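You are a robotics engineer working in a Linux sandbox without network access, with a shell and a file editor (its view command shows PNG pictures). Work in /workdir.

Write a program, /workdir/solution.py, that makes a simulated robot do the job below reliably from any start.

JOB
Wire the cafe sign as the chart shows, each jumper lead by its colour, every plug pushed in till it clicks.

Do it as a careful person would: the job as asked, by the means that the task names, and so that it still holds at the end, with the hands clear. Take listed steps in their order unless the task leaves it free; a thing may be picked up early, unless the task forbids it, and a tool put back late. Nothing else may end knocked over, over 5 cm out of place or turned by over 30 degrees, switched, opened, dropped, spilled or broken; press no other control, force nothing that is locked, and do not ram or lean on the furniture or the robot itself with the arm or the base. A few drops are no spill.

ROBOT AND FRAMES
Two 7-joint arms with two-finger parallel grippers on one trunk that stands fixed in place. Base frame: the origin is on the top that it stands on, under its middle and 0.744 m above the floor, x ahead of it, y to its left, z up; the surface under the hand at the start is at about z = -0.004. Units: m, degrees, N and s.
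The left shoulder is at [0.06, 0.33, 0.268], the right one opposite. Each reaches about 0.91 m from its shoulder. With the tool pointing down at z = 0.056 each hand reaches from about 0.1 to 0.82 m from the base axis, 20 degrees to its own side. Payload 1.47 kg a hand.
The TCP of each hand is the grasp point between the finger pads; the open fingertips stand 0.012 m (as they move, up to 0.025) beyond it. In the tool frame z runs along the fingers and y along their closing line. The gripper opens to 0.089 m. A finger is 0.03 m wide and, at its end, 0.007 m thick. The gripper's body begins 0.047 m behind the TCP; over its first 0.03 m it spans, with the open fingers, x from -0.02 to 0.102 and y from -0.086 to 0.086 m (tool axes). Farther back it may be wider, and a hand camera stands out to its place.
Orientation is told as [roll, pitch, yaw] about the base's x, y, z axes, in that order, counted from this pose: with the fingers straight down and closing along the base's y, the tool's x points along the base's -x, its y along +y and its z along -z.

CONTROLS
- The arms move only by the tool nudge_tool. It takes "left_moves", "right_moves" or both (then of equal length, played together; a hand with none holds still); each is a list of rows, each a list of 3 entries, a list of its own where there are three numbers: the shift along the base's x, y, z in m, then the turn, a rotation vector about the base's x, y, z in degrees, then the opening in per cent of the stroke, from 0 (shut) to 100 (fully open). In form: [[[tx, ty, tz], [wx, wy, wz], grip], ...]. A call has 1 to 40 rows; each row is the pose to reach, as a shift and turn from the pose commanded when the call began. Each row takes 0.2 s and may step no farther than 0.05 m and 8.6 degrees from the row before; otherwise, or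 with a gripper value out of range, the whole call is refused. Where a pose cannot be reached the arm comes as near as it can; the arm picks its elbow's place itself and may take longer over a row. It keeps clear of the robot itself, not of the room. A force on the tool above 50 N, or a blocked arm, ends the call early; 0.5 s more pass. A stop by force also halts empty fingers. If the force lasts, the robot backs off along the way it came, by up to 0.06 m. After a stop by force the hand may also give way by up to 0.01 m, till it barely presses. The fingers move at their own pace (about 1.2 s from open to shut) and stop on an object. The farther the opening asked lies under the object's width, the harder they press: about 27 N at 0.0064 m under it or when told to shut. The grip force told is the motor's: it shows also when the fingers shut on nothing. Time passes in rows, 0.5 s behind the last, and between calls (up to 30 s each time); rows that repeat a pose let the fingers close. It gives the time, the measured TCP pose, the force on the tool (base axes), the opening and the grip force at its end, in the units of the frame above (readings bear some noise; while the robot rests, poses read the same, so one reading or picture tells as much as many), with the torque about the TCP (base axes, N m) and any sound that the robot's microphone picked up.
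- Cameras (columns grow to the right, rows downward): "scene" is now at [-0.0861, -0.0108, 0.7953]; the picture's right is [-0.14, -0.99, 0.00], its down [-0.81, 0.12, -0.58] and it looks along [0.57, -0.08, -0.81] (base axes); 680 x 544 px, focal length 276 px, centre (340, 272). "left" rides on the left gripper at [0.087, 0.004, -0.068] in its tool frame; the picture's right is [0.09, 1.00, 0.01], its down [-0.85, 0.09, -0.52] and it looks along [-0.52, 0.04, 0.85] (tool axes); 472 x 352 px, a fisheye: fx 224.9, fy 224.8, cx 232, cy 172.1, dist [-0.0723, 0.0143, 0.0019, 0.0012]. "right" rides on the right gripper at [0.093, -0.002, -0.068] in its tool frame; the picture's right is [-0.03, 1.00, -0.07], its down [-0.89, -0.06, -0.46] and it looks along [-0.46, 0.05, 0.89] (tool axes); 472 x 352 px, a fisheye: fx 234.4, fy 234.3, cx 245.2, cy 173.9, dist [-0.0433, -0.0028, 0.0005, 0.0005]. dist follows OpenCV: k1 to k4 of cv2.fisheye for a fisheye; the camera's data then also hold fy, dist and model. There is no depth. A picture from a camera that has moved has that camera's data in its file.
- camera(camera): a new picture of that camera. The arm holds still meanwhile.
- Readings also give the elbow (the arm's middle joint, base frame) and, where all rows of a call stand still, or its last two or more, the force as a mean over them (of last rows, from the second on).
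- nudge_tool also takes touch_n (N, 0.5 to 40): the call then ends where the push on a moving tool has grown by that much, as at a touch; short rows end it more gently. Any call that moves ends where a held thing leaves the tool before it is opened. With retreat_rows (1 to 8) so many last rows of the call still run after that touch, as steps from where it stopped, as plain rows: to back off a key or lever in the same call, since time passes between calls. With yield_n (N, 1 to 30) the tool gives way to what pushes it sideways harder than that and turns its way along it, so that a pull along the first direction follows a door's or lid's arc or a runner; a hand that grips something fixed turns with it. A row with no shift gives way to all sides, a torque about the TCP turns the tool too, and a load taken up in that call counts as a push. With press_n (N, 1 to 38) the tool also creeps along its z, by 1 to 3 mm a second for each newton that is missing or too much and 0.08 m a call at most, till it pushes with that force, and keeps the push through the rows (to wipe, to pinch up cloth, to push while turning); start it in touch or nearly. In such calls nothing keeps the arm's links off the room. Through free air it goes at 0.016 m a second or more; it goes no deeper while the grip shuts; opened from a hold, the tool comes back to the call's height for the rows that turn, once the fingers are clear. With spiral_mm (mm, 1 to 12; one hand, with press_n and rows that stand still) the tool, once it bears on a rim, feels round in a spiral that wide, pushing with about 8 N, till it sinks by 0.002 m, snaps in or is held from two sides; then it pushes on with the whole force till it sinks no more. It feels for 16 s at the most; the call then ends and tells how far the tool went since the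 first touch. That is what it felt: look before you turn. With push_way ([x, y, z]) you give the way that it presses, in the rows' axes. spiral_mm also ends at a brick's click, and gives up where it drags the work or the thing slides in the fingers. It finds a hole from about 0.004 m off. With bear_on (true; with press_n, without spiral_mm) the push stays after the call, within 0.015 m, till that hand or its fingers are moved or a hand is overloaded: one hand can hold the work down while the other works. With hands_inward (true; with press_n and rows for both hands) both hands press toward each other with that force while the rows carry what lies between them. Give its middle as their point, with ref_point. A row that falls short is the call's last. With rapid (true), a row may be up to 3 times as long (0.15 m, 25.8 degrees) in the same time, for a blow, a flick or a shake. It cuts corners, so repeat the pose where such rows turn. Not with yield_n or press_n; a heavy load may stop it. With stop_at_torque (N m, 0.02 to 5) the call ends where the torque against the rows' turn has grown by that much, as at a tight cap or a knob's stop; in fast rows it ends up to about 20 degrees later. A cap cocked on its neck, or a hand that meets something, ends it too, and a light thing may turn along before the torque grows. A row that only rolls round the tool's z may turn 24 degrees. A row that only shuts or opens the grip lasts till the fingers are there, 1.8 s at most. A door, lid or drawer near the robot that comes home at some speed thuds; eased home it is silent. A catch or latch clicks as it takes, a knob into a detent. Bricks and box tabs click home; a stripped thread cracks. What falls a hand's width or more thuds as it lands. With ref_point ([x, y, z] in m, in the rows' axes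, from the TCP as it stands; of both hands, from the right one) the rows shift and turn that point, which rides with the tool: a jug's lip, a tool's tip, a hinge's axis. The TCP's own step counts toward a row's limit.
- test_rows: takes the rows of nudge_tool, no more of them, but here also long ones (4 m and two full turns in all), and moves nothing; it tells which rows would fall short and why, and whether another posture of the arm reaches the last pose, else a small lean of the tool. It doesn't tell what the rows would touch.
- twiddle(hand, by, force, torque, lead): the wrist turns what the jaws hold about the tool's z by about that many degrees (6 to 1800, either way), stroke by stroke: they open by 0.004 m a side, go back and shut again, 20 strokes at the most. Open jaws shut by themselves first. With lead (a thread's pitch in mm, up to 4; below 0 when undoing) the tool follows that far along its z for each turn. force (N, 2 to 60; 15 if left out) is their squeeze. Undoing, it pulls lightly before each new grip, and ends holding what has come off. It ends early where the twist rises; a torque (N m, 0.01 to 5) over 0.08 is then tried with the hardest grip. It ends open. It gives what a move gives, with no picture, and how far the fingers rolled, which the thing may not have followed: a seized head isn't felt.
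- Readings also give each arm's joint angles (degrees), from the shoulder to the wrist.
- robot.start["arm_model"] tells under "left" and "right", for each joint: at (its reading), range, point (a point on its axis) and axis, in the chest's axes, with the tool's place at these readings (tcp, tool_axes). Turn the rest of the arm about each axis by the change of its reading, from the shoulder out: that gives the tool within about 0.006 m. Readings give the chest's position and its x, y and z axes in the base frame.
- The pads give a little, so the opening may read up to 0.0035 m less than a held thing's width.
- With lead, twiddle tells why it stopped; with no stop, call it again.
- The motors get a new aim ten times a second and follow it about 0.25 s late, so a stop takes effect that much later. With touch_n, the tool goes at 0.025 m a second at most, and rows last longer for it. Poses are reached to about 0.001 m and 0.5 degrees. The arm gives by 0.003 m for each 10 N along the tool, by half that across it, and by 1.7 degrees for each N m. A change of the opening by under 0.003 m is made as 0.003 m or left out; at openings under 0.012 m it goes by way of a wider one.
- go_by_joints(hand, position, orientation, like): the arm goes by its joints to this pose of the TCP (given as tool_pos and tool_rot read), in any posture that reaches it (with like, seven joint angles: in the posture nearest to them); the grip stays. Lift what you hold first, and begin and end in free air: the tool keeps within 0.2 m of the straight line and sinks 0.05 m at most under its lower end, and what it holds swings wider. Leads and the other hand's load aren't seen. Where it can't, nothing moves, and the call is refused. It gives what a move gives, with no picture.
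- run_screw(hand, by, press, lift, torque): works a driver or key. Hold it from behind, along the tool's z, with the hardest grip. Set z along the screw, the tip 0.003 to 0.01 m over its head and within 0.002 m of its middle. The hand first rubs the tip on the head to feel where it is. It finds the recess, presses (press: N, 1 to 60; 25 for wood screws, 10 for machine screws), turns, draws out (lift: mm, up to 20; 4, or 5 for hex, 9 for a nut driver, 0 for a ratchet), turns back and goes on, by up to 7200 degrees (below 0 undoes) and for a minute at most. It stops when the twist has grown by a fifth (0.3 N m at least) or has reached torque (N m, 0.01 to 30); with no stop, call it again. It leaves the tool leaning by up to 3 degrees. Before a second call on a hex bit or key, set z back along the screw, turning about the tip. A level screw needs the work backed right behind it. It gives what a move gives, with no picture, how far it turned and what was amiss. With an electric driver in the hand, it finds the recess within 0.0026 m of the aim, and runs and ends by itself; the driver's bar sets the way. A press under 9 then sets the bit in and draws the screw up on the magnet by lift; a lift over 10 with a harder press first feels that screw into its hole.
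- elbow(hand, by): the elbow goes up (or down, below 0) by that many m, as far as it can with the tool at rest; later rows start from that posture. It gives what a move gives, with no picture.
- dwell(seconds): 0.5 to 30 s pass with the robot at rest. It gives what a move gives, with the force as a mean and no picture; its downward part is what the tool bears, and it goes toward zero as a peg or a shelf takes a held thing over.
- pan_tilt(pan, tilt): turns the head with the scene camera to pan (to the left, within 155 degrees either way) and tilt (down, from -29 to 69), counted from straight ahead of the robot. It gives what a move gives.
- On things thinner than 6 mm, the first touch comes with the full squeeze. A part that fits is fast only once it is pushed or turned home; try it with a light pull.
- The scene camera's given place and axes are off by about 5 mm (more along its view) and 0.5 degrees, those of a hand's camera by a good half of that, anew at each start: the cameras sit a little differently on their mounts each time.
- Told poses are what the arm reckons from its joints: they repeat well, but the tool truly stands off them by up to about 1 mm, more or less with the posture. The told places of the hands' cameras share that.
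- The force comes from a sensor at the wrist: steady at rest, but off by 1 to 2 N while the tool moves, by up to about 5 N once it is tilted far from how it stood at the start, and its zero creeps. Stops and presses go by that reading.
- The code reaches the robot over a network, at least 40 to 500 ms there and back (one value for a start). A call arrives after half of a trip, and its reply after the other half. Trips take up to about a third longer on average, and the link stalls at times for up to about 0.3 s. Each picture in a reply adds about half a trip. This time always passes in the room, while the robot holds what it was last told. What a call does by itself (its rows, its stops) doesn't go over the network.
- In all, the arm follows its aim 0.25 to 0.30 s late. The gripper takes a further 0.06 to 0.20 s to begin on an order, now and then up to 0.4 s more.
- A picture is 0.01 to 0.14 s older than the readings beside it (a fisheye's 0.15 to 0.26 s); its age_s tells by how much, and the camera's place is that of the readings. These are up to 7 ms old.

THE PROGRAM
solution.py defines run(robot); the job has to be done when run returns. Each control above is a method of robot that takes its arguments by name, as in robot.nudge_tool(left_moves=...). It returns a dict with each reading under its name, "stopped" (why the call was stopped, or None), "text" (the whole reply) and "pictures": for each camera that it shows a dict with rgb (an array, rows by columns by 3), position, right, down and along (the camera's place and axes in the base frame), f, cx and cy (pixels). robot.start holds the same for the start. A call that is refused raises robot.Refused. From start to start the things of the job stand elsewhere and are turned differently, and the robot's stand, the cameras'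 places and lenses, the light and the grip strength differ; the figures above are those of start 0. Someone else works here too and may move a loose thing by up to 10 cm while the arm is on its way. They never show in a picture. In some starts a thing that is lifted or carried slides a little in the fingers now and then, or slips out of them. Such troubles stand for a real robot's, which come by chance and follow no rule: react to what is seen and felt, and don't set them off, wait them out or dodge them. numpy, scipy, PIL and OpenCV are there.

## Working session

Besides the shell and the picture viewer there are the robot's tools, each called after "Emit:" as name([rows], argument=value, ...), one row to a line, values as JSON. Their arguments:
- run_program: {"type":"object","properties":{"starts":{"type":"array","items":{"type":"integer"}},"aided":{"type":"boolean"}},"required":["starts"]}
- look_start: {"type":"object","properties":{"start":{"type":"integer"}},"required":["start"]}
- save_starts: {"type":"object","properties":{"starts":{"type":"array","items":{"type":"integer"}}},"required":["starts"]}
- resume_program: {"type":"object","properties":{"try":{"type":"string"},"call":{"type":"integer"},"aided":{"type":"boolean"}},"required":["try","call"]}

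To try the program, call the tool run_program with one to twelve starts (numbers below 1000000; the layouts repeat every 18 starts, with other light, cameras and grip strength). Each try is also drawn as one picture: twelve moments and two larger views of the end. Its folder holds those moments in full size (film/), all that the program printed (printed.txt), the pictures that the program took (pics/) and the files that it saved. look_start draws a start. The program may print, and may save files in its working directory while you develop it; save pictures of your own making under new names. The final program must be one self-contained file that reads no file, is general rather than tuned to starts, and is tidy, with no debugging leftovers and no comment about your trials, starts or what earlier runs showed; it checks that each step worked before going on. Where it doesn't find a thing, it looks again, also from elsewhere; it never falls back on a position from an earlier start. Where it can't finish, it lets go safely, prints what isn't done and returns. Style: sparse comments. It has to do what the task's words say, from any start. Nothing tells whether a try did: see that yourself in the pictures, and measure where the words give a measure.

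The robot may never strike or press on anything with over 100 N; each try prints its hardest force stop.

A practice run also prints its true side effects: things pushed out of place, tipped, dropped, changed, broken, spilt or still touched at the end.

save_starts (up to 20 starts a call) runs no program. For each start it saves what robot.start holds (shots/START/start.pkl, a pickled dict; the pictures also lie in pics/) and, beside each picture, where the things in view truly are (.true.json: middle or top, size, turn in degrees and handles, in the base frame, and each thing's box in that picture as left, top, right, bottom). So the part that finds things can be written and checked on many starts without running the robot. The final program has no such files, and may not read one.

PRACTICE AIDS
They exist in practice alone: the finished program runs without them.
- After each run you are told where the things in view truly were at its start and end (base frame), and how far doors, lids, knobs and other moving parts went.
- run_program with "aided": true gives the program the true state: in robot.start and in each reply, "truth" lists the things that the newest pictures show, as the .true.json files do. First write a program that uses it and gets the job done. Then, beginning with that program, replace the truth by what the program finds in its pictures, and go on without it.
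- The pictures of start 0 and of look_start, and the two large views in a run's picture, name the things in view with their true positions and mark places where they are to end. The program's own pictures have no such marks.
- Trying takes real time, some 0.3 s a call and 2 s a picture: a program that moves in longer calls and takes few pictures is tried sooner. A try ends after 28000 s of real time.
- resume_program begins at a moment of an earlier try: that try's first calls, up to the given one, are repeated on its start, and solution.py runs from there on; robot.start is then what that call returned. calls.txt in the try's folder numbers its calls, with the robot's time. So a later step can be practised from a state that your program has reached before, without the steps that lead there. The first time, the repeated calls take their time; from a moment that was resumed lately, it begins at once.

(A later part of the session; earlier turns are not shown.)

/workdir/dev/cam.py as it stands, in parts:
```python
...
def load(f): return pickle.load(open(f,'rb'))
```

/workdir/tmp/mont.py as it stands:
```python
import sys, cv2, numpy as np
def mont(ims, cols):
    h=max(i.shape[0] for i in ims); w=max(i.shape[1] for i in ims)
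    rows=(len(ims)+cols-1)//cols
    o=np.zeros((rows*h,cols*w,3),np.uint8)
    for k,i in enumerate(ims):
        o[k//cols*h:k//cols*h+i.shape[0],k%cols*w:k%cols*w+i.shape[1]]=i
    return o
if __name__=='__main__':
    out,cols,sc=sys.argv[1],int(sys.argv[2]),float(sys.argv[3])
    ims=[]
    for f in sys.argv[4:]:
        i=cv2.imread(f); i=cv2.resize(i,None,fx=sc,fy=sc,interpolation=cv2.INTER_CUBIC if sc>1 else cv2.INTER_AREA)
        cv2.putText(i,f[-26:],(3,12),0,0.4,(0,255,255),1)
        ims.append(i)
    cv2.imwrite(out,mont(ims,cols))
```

View /workdir/tmp/a.png

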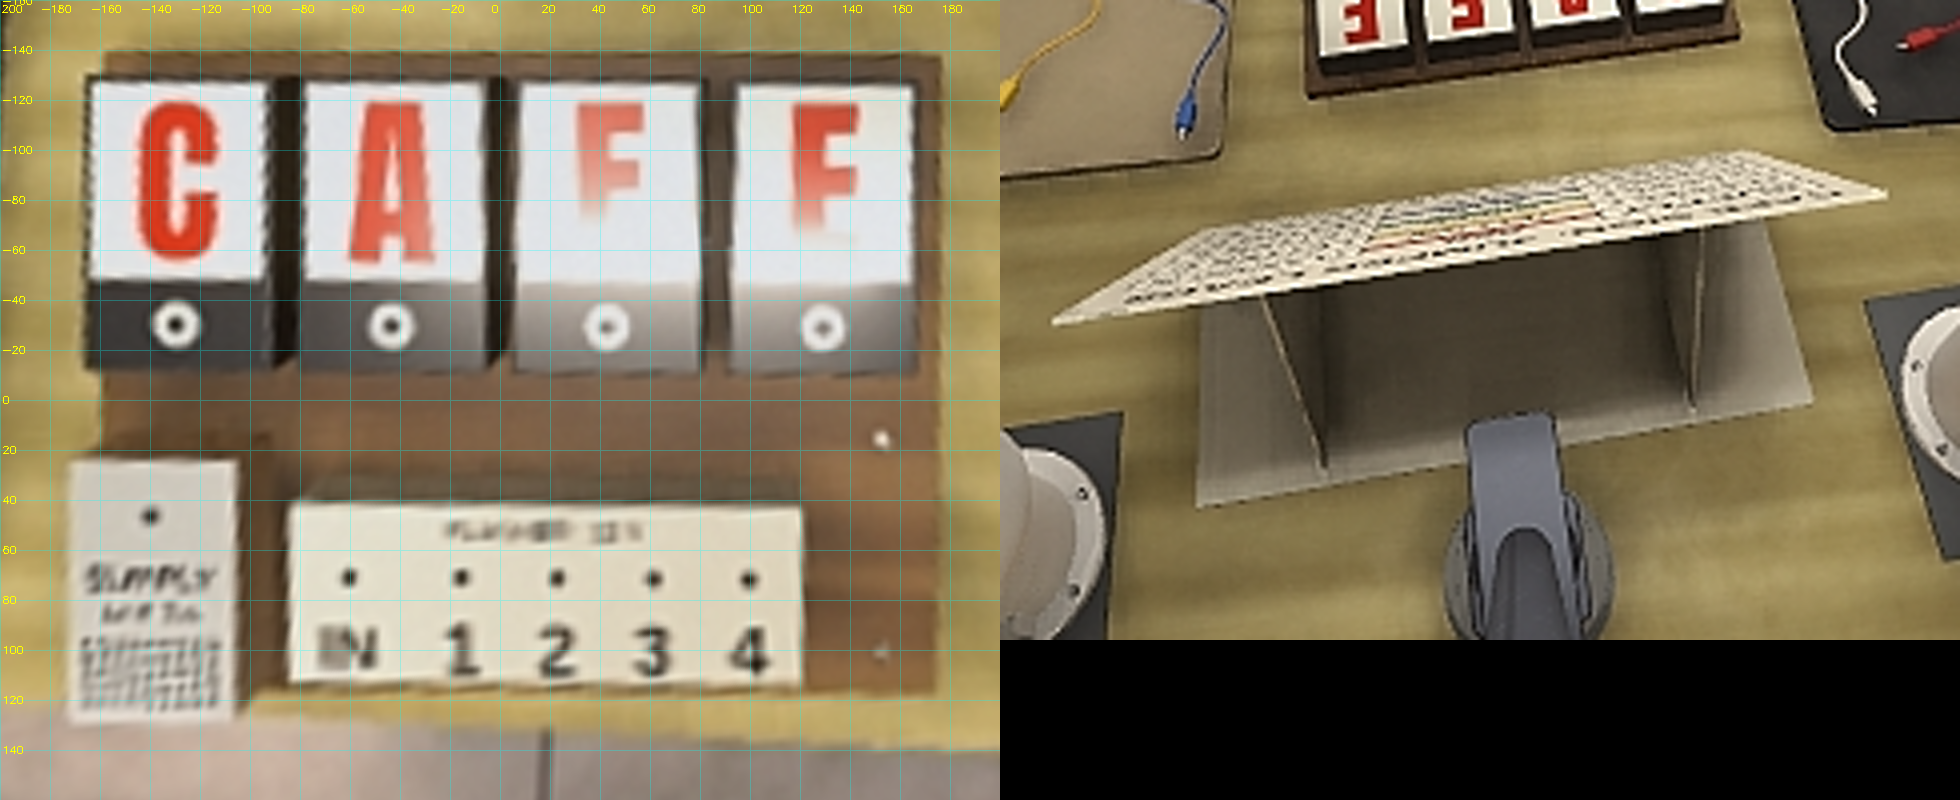

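```bash
cd /workdir && mkdir -p src && cat > src/a_geom.py <<'E'
"""Wires the cafe sign with its jumper leads, as the chart shows."""
import itertools

import cv2
import numpy as np
from scipy import ndimage
from scipy.optimize import least_squares, linear_sum_assignment, minimize
from scipy.spatial.transform import Rotation

HANDS = ("left", "right")
SIDE = {"left": 1.0, "right": -1.0}
UP = np.array([0.0, 0.0, 1.0])
TOOL_DOWN = np.diag([-1.0, 1.0, -1.0])
STROKE = 0.0888


class Trouble(Exception):
    """A step that didn't work."""


# ---------------------------------------------------------------- geometry

def unit(v):
    v = np.asarray(v, float)
    return v / (np.linalg.norm(v, axis=-1, keepdims=True) + 1e-12)


def norm(v):
    return np.linalg.norm(v, axis=-1)


def heading(angle):
    return np.array([np.cos(angle), np.sin(angle), 0.0])


def bearing(v):
    return float(np.arctan2(v[1], v[0]))


def wrap(angle):
    return (angle + np.pi) % (2 * np.pi) - np.pi


def turn(vector):
    return Rotation.from_rotvec(vector).as_matrix()


def turn_vector(matrix):
    return Rotation.from_matrix(matrix).as_rotvec()


def tool_axes(azimuth, tilt):
    """The tool with its camera side to the azimuth and its fingers tilted that way."""
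    way = heading(azimuth)
    x = way * np.cos(tilt) + UP * np.sin(tilt)
    z = way * np.sin(tilt) - UP * np.cos(tilt)
    return np.column_stack([x, np.cross(z, x), z])


def box_distance(points, box):
    centre, axes, half = box
    out = np.abs((points - centre) @ axes) - half
    return norm(np.maximum(out, 0)) + np.minimum(out.max(-1), 0)


class View:
    """A picture with its camera's place."""

    def __init__(self, picture):
        self.rgb = np.asarray(picture["rgb"], np.float32)
        self.eye = np.array(picture["position"], float)
        axes = np.column_stack([picture[k] for k in ("right", "down", "along")])
        self.axes = Rotation.from_matrix(axes).as_matrix()
        self.told = (self.eye, self.axes)
        self.focal = np.array([picture["f"], picture.get("fy", picture["f"])], float)
        self.centre = np.array([picture["cx"], picture["cy"]], float)
        self.dist = picture.get("dist")

    def remount(self, error):
        eye, axes = self.told
        self.eye = eye + axes @ error[:3]
        self.axes = axes @ turn(error[3:])
        return self

    def _stretch(self, angle):
        k, a = self.dist, angle * angle
        return 1 + a * (k[0] + a * (k[1] + a * (k[2] + a * k[3])))

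    def pixel(self, points):
        c = (np.asarray(points, float) - self.eye) @ self.axes
        if self.dist is None:
            scale = 1 / np.maximum(c[..., 2], 1e-3)
        else:
            off = np.hypot(c[..., 0], c[..., 1]) + 1e-12
            angle = np.minimum(np.arctan2(off, c[..., 2]), 1.5)
            scale = angle * self._stretch(angle) / off
        return self.centre + self.focal * c[..., :2] * scale[..., None]

    def ray(self, pixels):
        xy = (np.asarray(pixels, float) - self.centre) / self.focal
        off = norm(xy)[..., None] + 1e-12
        angle = np.arctan(off)
        if self.dist is not None:
            for _ in range(12):
                angle = np.minimum(off / self._stretch(angle), 1.5)
        return np.concatenate([np.sin(angle) * xy / off, np.cos(angle)], -1) @ self.axes.T

    def sees(self, points, margin=2):
        uv = self.pixel(points)
        size = np.array(self.rgb.shape[1::-1])
        ahead = unit(np.asarray(points) - self.eye) @ self.axes[:, 2] > 0.54
        return ahead & np.all((uv >= margin) & (uv < size - 1 - margin), -1)

    def sample(self, points, image=None):
        """The image's values at a 2-D array of points."""
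        uv = self.pixel(points).astype(np.float32)
        image = self.rgb if image is None else image
        return cv2.remap(image, uv[..., 0], uv[..., 1], cv2.INTER_LINEAR)


def lattice(origin, down, across, rows, columns):
    return origin + rows[:, None, None] * down + columns[None, :, None] * across


def blur(image, sigma):
    return cv2.GaussianBlur(image, (0, 0), sigma)

E
cat > src/b_sign.py <<'E'

# ---------------------------------------------------------------- the sign

LETTER_ROW = {"C": -0.1295, "A": -0.0432, "F": 0.0432, "E": 0.1295}
FLASHER_ROW = {"IN": -0.0600, "1": -0.0150, "2": 0.0235, "3": 0.0620, "4": 0.1005}
SOCKETS = {"SUPPLY": (0.0460, -0.1380, 0.046),
           **{name: (0.0710, v, 0.040) for name, v in FLASHER_ROW.items()},
           **{name: (-0.0300, v, 0.040) for name, v in LETTER_ROW.items()}}
# Lowest and highest corner in the sign's frame.
BLOCKS = {"base": ((-0.139, -0.182, 0), (0.139, 0.182, 0.012)),
          "letters": ((-0.129, -0.167, 0), (-0.012, 0.167, 0.040)),
          "flasher": ((0.042, -0.084, 0), (0.113, 0.121, 0.040)),
          "supply": ((0.022, -0.171, 0), (0.127, -0.104, 0.046))}


class Sign:
    """The sign's board: the middle of its foot, its turn and its size."""

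    def __init__(self, origin, yaw, scale=1.0):
        self.origin, self.yaw, self.scale = np.array(origin, float), yaw, scale
        self.axes = turn(yaw * UP)

    def place(self, local):
        return self.origin + self.scale * np.asarray(local, float) @ self.axes.T

    def local(self, point):
        return (point - self.origin) @ self.axes / self.scale

    def socket(self, name):
        return self.place(SOCKETS[name])

    def boxes(self):
        return [(self.place(np.add(low, high) / 2), self.axes, self.scale * np.subtract(high, low) / 2)
                for low, high in BLOCKS.values()]


def sign_shade(u, v):
    """How light the sign's top is at these places of its frame."""
    def within(name):
        low, high = BLOCKS[name]
        return (u > low[0]) & (u < high[0]) & (v > low[1]) & (v < high[1])

    shade = np.full(u.shape, 0.2, np.float32)
    shade[within("flasher")] = 0.8
    shade[within("supply")] = 0.7
    for middle in LETTER_ROW.values():
        shade[(abs(u + 0.087) < 0.040) & (abs(v - middle) < 0.0355)] = 1.0
        shade[(abs(u + 0.087) < 0.031) & (abs(v - middle) < 0.014)] = 0.45
        shade[np.hypot(u + 0.030, v - middle) < 0.009] = 0.9
    return shade


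def find_sign(view, table=-0.005):
    """The sign's rough place in one picture, and how well it matches."""
    step = 0.003
    best = (-1.0, None)
    pattern = sign_shade(*np.meshgrid(np.arange(-45, 42) * step, np.arange(-58, 59) * step, indexing="ij"))
    pattern = blur(pattern, 0.8)
    rows, columns = np.arange(-105, 106) * step, np.arange(-150, 151) * step
    for yaw in np.radians(np.arange(-36, 36.1, 1.5)):
        grid = lattice(np.array([0.48, 0, table + 0.04]), heading(yaw), heading(yaw + np.pi / 2), rows, columns)
        match = cv2.matchTemplate(view.sample(grid).min(-1), pattern, cv2.TM_CCOEFF_NORMED)
        _, score, _, (j, i) = cv2.minMaxLoc(match)
        if score > best[0]:
            best = (score, Sign(grid[i + 45, j + 58] - 0.04 * UP, yaw))
    return best[1], best[0]

E
cat > src/c_chart.py <<'E'

# ---------------------------------------------------------------- the chart

CHART_WIDTH, CHART_HEIGHT, CHART_DEPTH, CHART_LEAN = 0.42, 0.30, 0.19, np.radians(29)


class Chart:
    """The chart's panel: the middle of its lower edge and its turn."""

    def __init__(self, origin, yaw):
        self.origin, self.yaw = np.array(origin, float), yaw
        self.ahead, self.across = heading(yaw), heading(yaw + np.pi / 2)
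        self.rise = UP * np.cos(CHART_LEAN) - self.ahead * np.sin(CHART_LEAN)

    def place(self, across, up):
        return self.origin + across * self.across + up * self.rise

    def boxes(self):
        panel = np.column_stack([self.across, self.rise, np.cross(self.across, self.rise)])
        return [(self.place(0, CHART_HEIGHT / 2), panel, np.array([CHART_WIDTH / 2, CHART_HEIGHT / 2, 0.004])),
                (self.origin - 0.15 * self.ahead + 0.1 * UP, turn(self.yaw * UP), np.array([0.04, 0.14, 0.1]))]


def find_chart(view, table=-0.005):
    """The chart's rough place from its outline as the head sees it, and the outline's strength."""
    shade = blur(np.log(view.rgb.min(-1) + 25), 1.0)
    slopes = [cv2.Sobel(shade, cv2.CV_32F, 1, 0) / 8, cv2.Sobel(shade, cv2.CV_32F, 0, 1) / 8]
    spots = np.array(list(itertools.product(np.arange(0.19, 0.38, 0.004), np.arange(-0.18, 0.18, 0.004), [table])))
    along = np.linspace(0.04, 0.96, 16)[:, None]
    best = (-1.0, None)
    for yaw in np.radians(np.arange(-30, 30.1, 1.0)):
        shape = Chart([0, 0, 0], yaw)
        top, foot = shape.place(0, CHART_HEIGHT), -CHART_DEPTH * shape.ahead
        half = shape.across * CHART_WIDTH / 2
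        score = 0
        for a, b in ((top - half, top + half), (top + half, half), (-half, top - half), (half, -half),
                     (foot - half, foot + half)):
            points = spots[:, None] + a + along * (b - a)
            way = unit(view.pixel(spots + b) - view.pixel(spots + a))
            gx, gy = (view.sample(points, s) for s in slopes)
            score = score + np.abs(np.clip(gx * way[:, 1:] - gy * way[:, :1], -0.1, 0.1).mean(1))
        if score.max() > best[0]:
            best = (score.max(), Chart(spots[score.argmax()], yaw))
    return best[1], best[0]

E
cat > dev/t_coarse.py <<'E'
import sys,pickle,json,time; sys.path[:0]=['tmp']
from mont import mont
exec(open('src/a_geom.py').read()+open('src/b_sign.py').read()+open('src/c_chart.py').read())
ims=[]
for s in range(18):
    d=pickle.load(open(f'shots/{s}/start.pkl','rb')); v=View(d['pictures']['scene'])
    t=time.time(); sg,a=find_sign(v); ch,b=find_chart(v)
    tr={}
    for c in ['scene','left','right']:
        for x in json.load(open(f'shots/{s}/pics/000_{c}.true.json'))['things']:
            if x['name'] in('wiring chart','cafe sign board'): tr[x['name']]=(x['centre'],x['yaw']-90)
    print(s,sg.origin.round(3),np.degrees(sg.yaw).round(1),round(a,2),'|',(ch.origin-0.095*ch.ahead).round(3),np.degrees(ch.yaw).round(1),round(b,2),tr,round(time.time()-t,1))
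    im=np.ascontiguousarray(v.rgb[...,::-1].astype(np.uint8))
    for n in SOCKETS: cv2.circle(im,tuple(v.pixel(sg.socket(n)).round().astype(int).tolist()),2,(255,0,255),1)
    q=v.pixel(np.array([ch.place(a,b) for a,b in [(-.21,0),(.21,0),(.21,.3),(-.21,.3)]]))
    cv2.polylines(im,[q.round().astype(np.int32)],True,(255,0,255),1)
    ims.append(im[150:420,170:530])
cv2.imwrite('tmp/a.png',mont(ims,5))
E
python3 dev/t_coarse.py
```

```text
0 [ 0.525 -0.051 -0.005] 0.0 0.83 | [ 0.183 -0.002 -0.005] 1.0 0.36 {} 3.2
1 [ 0.487 -0.035 -0.005] 6.0 0.8 | [ 0.207 -0.035 -0.005] 4.0 0.36 {} 2.1
2 [ 0.468  0.048 -0.005] 0.0 0.83 | [ 0.195  0.048 -0.005] 0.0 0.38 {'wiring chart': ([0.19, 0.038, 0.13], -1.0)} 2.0
3 [ 0.501 -0.013 -0.005] -1.5 0.81 | [ 0.207 -0.033 -0.005] 3.0 0.37 {'cafe sign board': ([0.494, -0.016, 0.02], -1.0)} 2.2
4 [ 0.474 -0.017 -0.005] -9.0 0.8 | [ 0.189  0.024 -0.005] -12.0 0.3 {'wiring chart': ([0.192, 0.027, 0.127], -12.0)} 2.2
5 [ 0.458 -0.056 -0.005] -1.5 0.71 | [ 0.187 -0.033 -0.005] -4.0 0.37 {'wiring chart': ([0.19, -0.031, 0.131], -4.0)} 2.3
6 [ 0.444  0.11  -0.005] 1.5 0.81 | [ 0.175  0.004 -0.005] 5.0 0.36 {} 2.3
7 [ 0.459 -0.021 -0.005] -7.5 0.85 | [ 0.179 -0.04  -0.005] 0.0 0.36 {} 2.2
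8 [ 0.462  0.097 -0.005] 9.0 0.79 | [ 0.192  0.009 -0.005] 9.0 0.37 {'cafe sign board': ([0.447, 0.097, 0.02], 10.0)} 2.2
9 [ 0.454  0.105 -0.005] 9.0 0.86 | [ 0.208  0.052 -0.005] 10.0 0.41 {'wiring chart': ([0.203, 0.038, 0.13], 9.0)} 2.2
10 [ 0.5   -0.025 -0.005] -1.5 0.87 | [ 0.195 -0.011 -0.005] 2.0 0.39 {} 2.2
11 [ 0.46  -0.012 -0.005] 7.5 0.85 | [ 0.176 -0.009 -0.005] 8.0 0.4 {} 2.2
12 [ 0.469 -0.068 -0.005] 6.0 0.82 | [ 0.179 -0.025 -0.005] 3.0 0.36 {} 2.3
13 [ 0.47   0.031 -0.005] -4.5 0.77 | [ 0.179  0.025 -0.005] -3.0 0.4 {} 2.3
14 [ 0.478  0.015 -0.005] 6.0 0.82 | [ 0.18  -0.032 -0.005] 7.0 0.34 {'cafe sign board': ([0.476, 0.011, 0.022], 6.0)} 2.2
15 [ 0.511 -0.03  -0.005] -4.5 0.84 | [ 0.163 -0.028 -0.005] 0.0 0.35 {'cafe sign board': ([0.502, -0.031, 0.014], -4.0)} 2.3
16 [ 0.454 -0.12  -0.005] -15.0 0.9 | [ 0.183 -0.025 -0.005] -4.0 0.38 {'wiring chart': ([0.183, -0.034, 0.127], -5.0)} 2.3
17 [ 0.491 -0.007 -0.005] -4.5 0.74 | [ 0.171 -0.007 -0.005] 2.0 0.4 {'cafe sign board': ([0.487, -0.009, 0.022], -5.0)} 2.3
```

View /workdir/tmp/a.png

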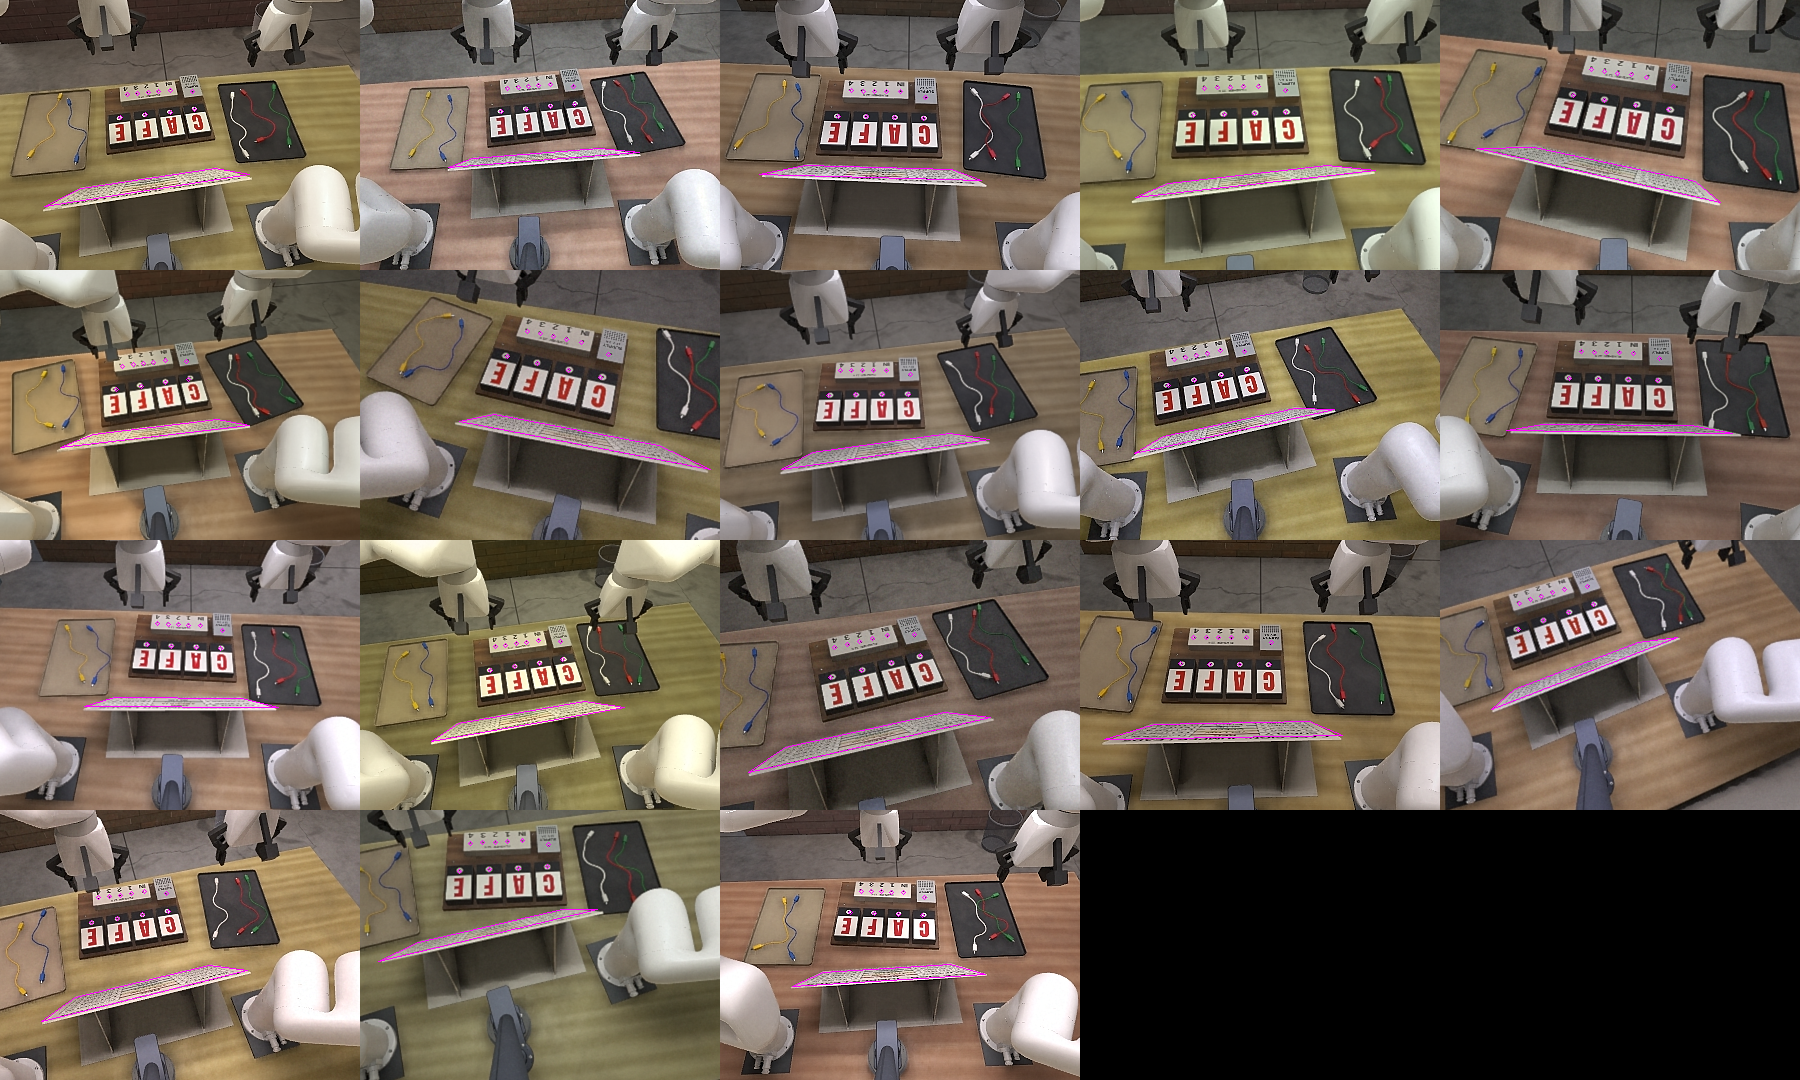

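```bash
cd /workdir && cat > src/e_arm.py <<'E'

# ---------------------------------------------------------------- the arms

def spin(axis, angles):
    k = np.cross(np.eye(3), axis)
    return np.eye(3) + np.sin(angles)[:, None, None] * k + (1 - np.cos(angles))[:, None, None] * (k @ k)


def dot(a, b):
    return (a * b).sum(-1)


def twists(axes):
    """For a chain of square axes, the angle at each between its two neighbours."""
    before, at, after = axes[..., :-2, :], axes[..., 1:-1, :], axes[..., 2:, :]
    return np.arctan2(dot(np.cross(before, after), at), dot(before, after))


def gaps(a, radii_a, b, radii_b):
    """The least gap between two sets of balls."""
    square = dot(a, a)[..., :, None] + dot(b, b)[..., None, :] - 2 * a @ np.swapaxes(b, -1, -2)
    return (np.sqrt(np.maximum(square, 0)) - radii_a[:, None] - radii_b).min((-1, -2))


class Arm:
    """One arm's joints and bulk."""

    def __init__(self, hand, start):
        model = start["arm_model"][hand]
        chest, frame = np.array(start["chest position"]), np.array(start["chest axes"])
        self.mirror = -SIDE[hand]
        self.zero = np.radians(model["at"])
        self.low, self.high = np.radians(model["range"]).T
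        self.points = chest + np.array(model["point"]) @ frame
        self.axes = unit(np.array(model["axis"]) @ frame)
        self.tcp = chest + np.array(model["tcp"]) @ frame
        self.tool = (np.array(model["tool_axes"]) @ frame).T
        view = View(start["pictures"][hand])
        place, axes = told_pose(start, hand)
        self.eye, self.sight = (view.eye - place) @ axes, axes.T @ view.axes
        self._shape_links()
        self._shape_hand()

    def _shape_links(self):
        a = self.axes * self.mirror
        shoulder, elbow, wrist, flange = self.points[[1, 3, 5, 6]]
        capsules = [
            (0, shoulder - 0.2 * UP, shoulder, 0.06, 4),
            (1, shoulder + 0.08 * a[1], shoulder + 0.08 * a[1] + 0.13 * a[2], 0.05, 3),
            (1, shoulder + 0.025 * a[1] + 0.115 * a[2], shoulder - 0.01 * a[1] + 0.11 * a[2], 0.056, 2),
            (2, shoulder + 0.17 * a[2], elbow, 0.053, 3),
            (3, elbow - 0.065 * a[3], wrist - 0.28 * a[4] - 0.07 * a[3], 0.052, 3),
            (3, wrist - 0.27 * a[4], wrist - 0.16 * a[4], 0.053, 3),
            (4, wrist - 0.12 * a[4] - 0.03 * a[5], wrist - 0.07 * a[5], 0.043, 3),
            (5, wrist - 0.02 * a[5], (wrist + flange) / 2 - 0.04 * a[6], 0.045, 2),
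            (5, flange - 0.11 * a[6], flange - 0.02 * a[6], 0.042, 3)]
        self.link = np.concatenate([[link] * n for link, _, _, _, n in capsules])
        self.balls = np.concatenate([np.linspace(p, q, n) for _, p, q, _, n in capsules])
        self.radii = np.concatenate([[r] * n for _, _, _, r, n in capsules])

    def _shape_hand(self):
        camera = self.eye - 0.012 * self.sight[:, 2]
        balls = [(*camera, 0.021), (*(camera + (0.03, 0, -0.125)) / 2, 0.012), (0, 0, -0.145, 0.04),
                 (-0.046, 0, -0.093, 0.018), (-0.046, 0, -0.11, 0.018)]
        for s in (-1, 1):
            balls += [(0, s * 0.02, -0.08, 0.033), (0, s * 0.015, -0.11, 0.038),
                      (0, s * 0.03, -0.025, 0.018), (0, s * 0.047, -0.05, 0.018)]
        self.hand_balls, self.hand_radii = np.array(balls)[:, :3], np.array(balls)[:, 3]

    def frames(self, q):
        """Each link's turn and shift from the model's posture, for rows of joint angles."""
        q = np.atleast_2d(q)
        turns, shifts = [np.broadcast_to(np.eye(3), (len(q), 3, 3))], [np.zeros((len(q), 3))]
        for point, axis, angles in zip(self.points, self.axes, (q - self.zero).T):
            turns.append(turns[-1] @ spin(axis, angles))
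            shifts.append(shifts[-1] + (turns[-2] - turns[-1]) @ point)
        return np.stack(turns[1:], 1), np.stack(shifts[1:], 1)

    def pose(self, q):
        turns, shifts = self.frames(q)
        return turns[:, 6] @ self.tcp + shifts[:, 6], turns[:, 6] @ self.tool

    def bulk(self, q):
        """The middles of the links' balls and of the hand's balls."""
        turns, shifts = self.frames(q)
        links = np.einsum("nmij,mj->nmi", turns[:, self.link], self.balls) + shifts[:, self.link]
        hand = (self.tcp + self.hand_balls @ self.tool.T) @ np.swapaxes(turns[:, 6], 1, 2) + shifts[:, 6:]
        return links, hand

    def jacobian(self, q, point):
        turns, shifts = self.frames(q)
        axes = np.einsum("nkij,kj->nki", turns, self.axes)
        points = np.einsum("nkij,kj->nki", turns, self.points) + shifts
        return np.swapaxes(np.concatenate([np.cross(axes, point - points), axes], -1), 1, 2)

    def _axes_at(self, place, axes, swivel, roll):
        """The joints' axes for a swivel of the elbow and a roll of the wrist about the tool."""
        a = self.axes * self.mirror
        shoulder, elbow, wrist = self.points[[1, 3, 5]]
        upper, fore, z = elbow - shoulder, wrist - elbow, axes[:, 2]
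        a6 = np.cos(roll)[..., None] * axes[:, 0] + np.sin(roll)[..., None] * axes[:, 1]
        back = wrist - self.tcp
        span = place + (back @ a[6]) * z + (back @ np.cross(a[5], a[6])) * np.cross(a6, z) - shoulder
        reach, way = norm(span), unit(span)
        level = unit(np.cross(way, UP))
        a4 = np.cos(swivel)[..., None] * level + np.sin(swivel)[..., None] * np.cross(way, level)

        def limb(this, other, axis, sign):
            cosine = (this @ this + reach ** 2 - other @ other) / (2 * norm(this) * reach)
            angle = np.arccos(np.where(abs(cosine) < 1, cosine, np.nan)) + np.arccos(unit(this) @ axis)
            return np.cos(angle)[..., None] * way + sign * np.sin(angle)[..., None] * np.cross(a4, way)

        return limb(upper, fore, a[2], 1), -self.mirror * a4, limb(fore, upper, a[4], -1), a6

    def postures(self, place, axes):
        """Joint angles, spread over all postures with the elbow up or out, that give this pose."""
        step = np.radians(10)
        swivel, roll = np.meshgrid(np.arange(-12, 13) * step, np.arange(37) * step, indexing="ij")
        skew = dot(*self._axes_at(place, axes, swivel, roll)[2:])
        roots = []
        for i, j in ((1, 0), (0, 1)):
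            here, there = skew[:25 - i, :37 - j], skew[i:, j:]
            hit = np.nonzero(here * there < 0)
            part = step * here[hit] / (here[hit] - there[hit])
            roots.append([swivel[hit] + i * part, roll[hit] + j * part])
        a3, a4, a5, a6 = self._axes_at(place, axes, *np.hstack(roots))
        ahead = heading(0)
        model = twists(np.vstack([ahead, self.axes * self.mirror, self.tool[:, 0]]))
        found = []
        for flip in (1, -1):
            chain = np.broadcast_arrays(ahead, UP, flip * unit(np.cross(UP, a3)), a3, a4, a5, a6, axes[:, 2], axes[:, 0])
            found.append(wrap(self.zero + self.mirror * (twists(np.stack(chain, 1)) - model)))
        q = np.vstack(found)
        return q[np.all((q > self.low + 0.06) & (q < self.high - 0.06), 1)]


def told_pose(reply, hand):
    angles = Rotation.from_euler("xyz", reply[hand + "_tool_rot"], degrees=True)
    return np.array(reply[hand + "_tool_pos"], float), angles.as_matrix() @ TOOL_DOWN

E
cat > dev/t_ik.py <<'E'
import sys,pickle,json,time,re
exec(''.join(open(f'src/{n}.py').read() for n in ['a_geom','b_sign','c_chart','e_arm']))
d=pickle.load(open('shots/0/start.pkl','rb'))
for h in HANDS:
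    arm=Arm(h,d)
    for p,R in [told_pose(d,h),(np.array([0.53,SIDE[h]*0.39,0.03]),tool_axes(0.4,0.9))]:
        t=time.time(); q=arm.postures(p,R); dt=time.time()-t
        P,RR=arm.pose(q)
        print(h,len(q),dt,np.percentile(norm(P-p),[50,90,100]),np.degrees(norm(turn_vector(RR@R.T))).max(), np.degrees(np.abs(q-arm.zero).max(1).min()))
arm=Arm('right',d)
for q,p in [([74.0, -43.6, -88.8, 155.1, 18.4, -12.7, -73.1],[0.5345, -0.3911, 0.1482]),([141.5, -29.2, -140.9, 104.9, 17.5, 69.4, 56.7],[0.5494,-0.2508,0.1398]),([53.7, 38.5, -61.9, 116.8, 76.3, 76.8, 42.9],[0.5552,-0.2073,0.0867])]:
    print(arm.pose(np.radians(q))[0]-p)
arm=Arm('left',d)
ch=Chart([0.2685,-0.003,-0.004],0)
for q in [[20.2, 61.8, 16.8, 21.3, 18.0, 140.6, -136.1],[21.3, 54.6, 14.6, 54.6, -1.4, 89.1, -148.3],[32.4, 50.5, 11.9, 65.6, -10.1, 65.0, -135.7],[-50.4, 80.5, 85.6, 134.1, -2.4, 6.7, -174.6],[25.6, 2.1, 9.5, 93.4, -0.3, 84.6, -144.9]]:
    L,H=arm.bulk(np.radians(q)); g=box_distance(L[0],ch.boxes()[0])-arm.radii; print(g.min(),g.argmin())
for s in range(18):
    d=pickle.load(open(f'shots/{s}/start.pkl','rb')); ch,_=find_chart(View(d['pictures']['scene']))
    o=[]
    for h in HANDS:
        arm=Arm(h,d); L,H=arm.bulk(arm.zero); g=box_distance(L[0],ch.boxes()[0])-arm.radii; o+=[round(g.min(),3),g.argmin(),arm.eye.round(3)]
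    print(s,o)
E
python3 dev/t_ik.py
```

```text
left 57 0.0014171600341796875 [9.10770299e-05 1.29010219e-04 1.97222139e-04] 0.08691597337117626 9.489992807137574
left 161 0.0012450218200683594 [0.00013482 0.00021282 0.00031053] 0.07355014113440173 144.8881894631531
right 102 0.0011551380157470703 [0.00010295 0.00016537 0.00023297] 0.0622612035764186 0.19541464794879182
right 157 0.0011622905731201172 [0.00014712 0.00025684 0.00048184] 0.07463239889183416 119.19004105071583
[[-0.00024667  0.00054748 -0.00050683]]
[[1.50997581e-04 3.91366553e-04 5.51408937e-05]]
[[-6.12537036e-05  2.31532664e-04 -3.56495219e-04]]
0.010838062835692316 5
0.019443166179571564 5
0.0350459798985427 5
0.02262080712801351 4
0.0576760042958324 4
0 [np.float64(0.063), np.int64(4), array([ 0.087,  0.003, -0.068]), np.float64(0.079), np.int64(3), array([ 0.093, -0.002, -0.068])]
1 [np.float64(0.108), np.int64(4), array([ 0.094, -0.002, -0.065]), np.float64(0.077), np.int64(3), array([ 0.088, -0.001, -0.07 ])]
2 [np.float64(0.049), np.int64(3), array([ 0.085, -0.   , -0.066]), np.float64(0.127), np.int64(3), array([ 0.093, -0.001, -0.064])]
3 [np.float64(0.094), np.int64(4), array([ 0.091, -0.006, -0.063]), np.float64(0.075), np.int64(3), array([ 0.095,  0.003, -0.069])]
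4 [np.float64(0.09), np.int64(3), array([ 0.089, -0.002, -0.065]), np.float64(0.103), np.int64(3), array([ 0.091, -0.005, -0.067])]
5 [np.float64(0.113), np.int64(4), array([ 0.085,  0.   , -0.063]), np.float64(0.049), np.int64(3), array([ 0.088, -0.005, -0.064])]
6 [np.float64(0.07), np.int64(3), array([ 0.087,  0.002, -0.068]), np.float64(0.085), np.int64(3), array([ 0.087, -0.001, -0.07 ])]
7 [np.float64(0.096), np.int64(4), array([ 0.088, -0.006, -0.068]), np.float64(0.044), np.int64(3), array([ 0.094, -0.002, -0.07 ])]
8 [np.float64(0.071), np.int64(3), array([ 0.091, -0.004, -0.064]), np.float64(0.107), np.int64(3), array([ 0.09 , -0.003, -0.067])]
9 [np.float64(0.041), np.int64(3), array([ 0.088, -0.002, -0.067]), np.float64(0.152), np.int64(3), array([ 0.086,  0.002, -0.065])]
10 [np.float64(0.093), np.int64(3), array([ 0.095,  0.001, -0.068]), np.float64(0.079), np.int64(3), array([ 0.086, -0.002, -0.069])]
11 [np.float64(0.07), np.int64(4), array([ 0.094,  0.004, -0.066]), np.float64(0.08), np.int64(3), array([ 0.096, -0.001, -0.069])]
12 [np.float64(0.098), np.int64(3), array([ 0.083, -0.006, -0.064]), np.float64(0.06), np.int64(3), array([ 0.089, -0.004, -0.067])]
13 [np.float64(0.061), np.int64(3), array([ 0.088, -0.   , -0.063]), np.float64(0.098), np.int64(3), array([ 0.09 ,  0.001, -0.066])]
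14 [np.float64(0.044), np.int64(4), array([ 0.086,  0.   , -0.064]), np.float64(0.065), np.int64(3), array([ 0.085, -0.003, -0.065])]
15 [np.float64(0.081), np.int64(4), array([ 0.088, -0.   , -0.068]), np.float64(0.045), np.int64(3), array([ 0.083, -0.001, -0.063])]
16 [np.float64(0.103), np.int64(4), array([ 0.091, -0.004, -0.069]), np.float64(0.054), np.int64(3), array([ 0.09 ,  0.001, -0.064])]
17 [np.float64(0.041), np.int64(4), array([ 0.09 , -0.006, -0.067]), np.float64(0.069), np.int64(3), array([ 0.091, -0.   , -0.064])]
```

```bash
cd /workdir && ls && ls src dev tmp runs && cat src/a_geom.py src/b_sign.py
```

```text
dev
pics
runs
shots
solution.py
src
start0
tmp
dev:
base.py
cam.py
e1.py
e2.py
e3.py
e4.py
kin0.py
t_coarse.py
t_ik.py

runs:
002_start0
003_start0
004_start0
005_start0
006_start0
007_start0

src:
a_geom.py
b_sign.py
c_chart.py
e_arm.py

tmp:
a.png
b.png
hl.png
mont.py
sc0.png
sc1.png
"""Wires the cafe sign with its jumper leads, as the chart shows."""
import itertools

import cv2
import numpy as np
from scipy import ndimage
from scipy.optimize import least_squares, linear_sum_assignment, minimize
from scipy.spatial.transform import Rotation

HANDS = ("left", "right")
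SIDE = {"left": 1.0, "right": -1.0}
UP = np.array([0.0, 0.0, 1.0])
TOOL_DOWN = np.diag([-1.0, 1.0, -1.0])
STROKE = 0.0888


class Trouble(Exception):
    """A step that didn't work."""


# ---------------------------------------------------------------- geometry

def unit(v):
    v = np.asarray(v, float)
    return v / (np.linalg.norm(v, axis=-1, keepdims=True) + 1e-12)


def norm(v):
    return np.linalg.norm(v, axis=-1)


def heading(angle):
    return np.array([np.cos(angle), np.sin(angle), 0.0])


def bearing(v):
    return float(np.arctan2(v[1], v[0]))


def wrap(angle):
    return (angle + np.pi) % (2 * np.pi) - np.pi


def turn(vector):
    return Rotation.from_rotvec(vector).as_matrix()


def turn_vector(matrix):
    return Rotation.from_matrix(matrix).as_rotvec()


def tool_axes(azimuth, tilt):
    """The tool with its camera side to the azimuth and its fingers tilted that way."""
    way = heading(azimuth)
    x = way * np.cos(tilt) + UP * np.sin(tilt)
    z = way * np.sin(tilt) - UP * np.cos(tilt)
    return np.column_stack([x, np.cross(z, x), z])


def box_distance(points, box):
    centre, axes, half = box
    out = np.abs((points - centre) @ axes) - half
    return norm(np.maximum(out, 0)) + np.minimum(out.max(-1), 0)


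class View:
    """A picture with its camera's place."""

    def __init__(self, picture):
        self.rgb = np.asarray(picture["rgb"], np.float32)
        self.eye = np.array(picture["position"], float)
        axes = np.column_stack([picture[k] for k in ("right", "down", "along")])
        self.axes = Rotation.from_matrix(axes).as_matrix()
        self.told = (self.eye, self.axes)
        self.focal = np.array([picture["f"], picture.get("fy", picture["f"])], float)
        self.centre = np.array([picture["cx"], picture["cy"]], float)
        self.dist = picture.get("dist")

    def remount(self, error):
        eye, axes = self.told
        self.eye = eye + axes @ error[:3]
        self.axes = axes @ turn(error[3:])
        return self

    def _stretch(self, angle):
        k, a = self.dist, angle * angle
        return 1 + a * (k[0] + a * (k[1] + a * (k[2] + a * k[3])))

    def pixel(self, points):
        c = (np.asarray(points, float) - self.eye) @ self.axes
        if self.dist is None:
            scale = 1 / np.maximum(c[..., 2], 1e-3)
        else:
            off = np.hypot(c[..., 0], c[..., 1]) + 1e-12
            angle = np.minimum(np.arctan2(off, c[..., 2]), 1.5)
            scale = angle * self._stretch(angle) / off
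        return self.centre + self.focal * c[..., :2] * scale[..., None]

    def ray(self, pixels):
        xy = (np.asarray(pixels, float) - self.centre) / self.focal
        off = norm(xy)[..., None] + 1e-12
        angle = np.arctan(off)
        if self.dist is not None:
            for _ in range(12):
                angle = np.minimum(off / self._stretch(angle), 1.5)
        return np.concatenate([np.sin(angle) * xy / off, np.cos(angle)], -1) @ self.axes.T

    def sees(self, points, margin=2):
        uv = self.pixel(points)
        size = np.array(self.rgb.shape[1::-1])
        ahead = unit(np.asarray(points) - self.eye) @ self.axes[:, 2] > 0.54
        return ahead & np.all((uv >= margin) & (uv < size - 1 - margin), -1)

    def sample(self, points, image=None):
        """The image's values at a 2-D array of points."""
        uv = self.pixel(points).astype(np.float32)
        image = self.rgb if image is None else image
        return cv2.remap(image, uv[..., 0], uv[..., 1], cv2.INTER_LINEAR)


def lattice(origin, down, across, rows, columns):
    return origin + rows[:, None, None] * down + columns[None, :, None] * across


def blur(image, sigma):
    return cv2.GaussianBlur(image, (0, 0), sigma)


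# ---------------------------------------------------------------- the sign

LETTER_ROW = {"C": -0.1295, "A": -0.0432, "F": 0.0432, "E": 0.1295}
FLASHER_ROW = {"IN": -0.0600, "1": -0.0150, "2": 0.0235, "3": 0.0620, "4": 0.1005}
SOCKETS = {"SUPPLY": (0.0460, -0.1380, 0.046),
           **{name: (0.0710, v, 0.040) for name, v in FLASHER_ROW.items()},
           **{name: (-0.0300, v, 0.040) for name, v in LETTER_ROW.items()}}
# Lowest and highest corner in the sign's frame.
BLOCKS = {"base": ((-0.139, -0.182, 0), (0.139, 0.182, 0.012)),
          "letters": ((-0.129, -0.167, 0), (-0.012, 0.167, 0.040)),
          "flasher": ((0.042, -0.084, 0), (0.113, 0.121, 0.040)),
          "supply": ((0.022, -0.171, 0), (0.127, -0.104, 0.046))}


class Sign:
    """The sign's board: the middle of its foot, its turn and its size."""

    def __init__(self, origin, yaw, scale=1.0):
        self.origin, self.yaw, self.scale = np.array(origin, float), yaw, scale
        self.axes = turn(yaw * UP)

    def place(self, local):
        return self.origin + self.scale * np.asarray(local, float) @ self.axes.T

    def local(self, point):
        return (point - self.origin) @ self.axes / self.scale

    def socket(self, name):
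        return self.place(SOCKETS[name])

    def boxes(self):
        return [(self.place(np.add(low, high) / 2), self.axes, self.scale * np.subtract(high, low) / 2)
                for low, high in BLOCKS.values()]


def sign_shade(u, v):
    """How light the sign's top is at these places of its frame."""
    def within(name):
        low, high = BLOCKS[name]
        return (u > low[0]) & (u < high[0]) & (v > low[1]) & (v < high[1])

    shade = np.full(u.shape, 0.2, np.float32)
    shade[within("flasher")] = 0.8
    shade[within("supply")] = 0.7
    for middle in LETTER_ROW.values():
        shade[(abs(u + 0.087) < 0.040) & (abs(v - middle) < 0.0355)] = 1.0
        shade[(abs(u + 0.087) < 0.031) & (abs(v - middle) < 0.014)] = 0.45
        shade[np.hypot(u + 0.030, v - middle) < 0.009] = 0.9
    return shade


def find_sign(view, table=-0.005):
    """The sign's rough place in one picture, and how well it matches."""
    step = 0.003
    best = (-1.0, None)
    pattern = sign_shade(*np.meshgrid(np.arange(-45, 42) * step, np.arange(-58, 59) * step, indexing="ij"))
    pattern = blur(pattern, 0.8)
    rows, columns = np.arange(-105, 106) * step, np.arange(-150, 151) * step
    for yaw in np.radians(np.arange(-36, 36.1, 1.5)):
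        grid = lattice(np.array([0.48, 0, table + 0.04]), heading(yaw), heading(yaw + np.pi / 2), rows, columns)
        match = cv2.matchTemplate(view.sample(grid).min(-1), pattern, cv2.TM_CCOEFF_NORMED)
        _, score, _, (j, i) = cv2.minMaxLoc(match)
        if score > best[0]:
            best = (score, Sign(grid[i + 45, j + 58] - 0.04 * UP, yaw))
    return best[1], best[0]
```

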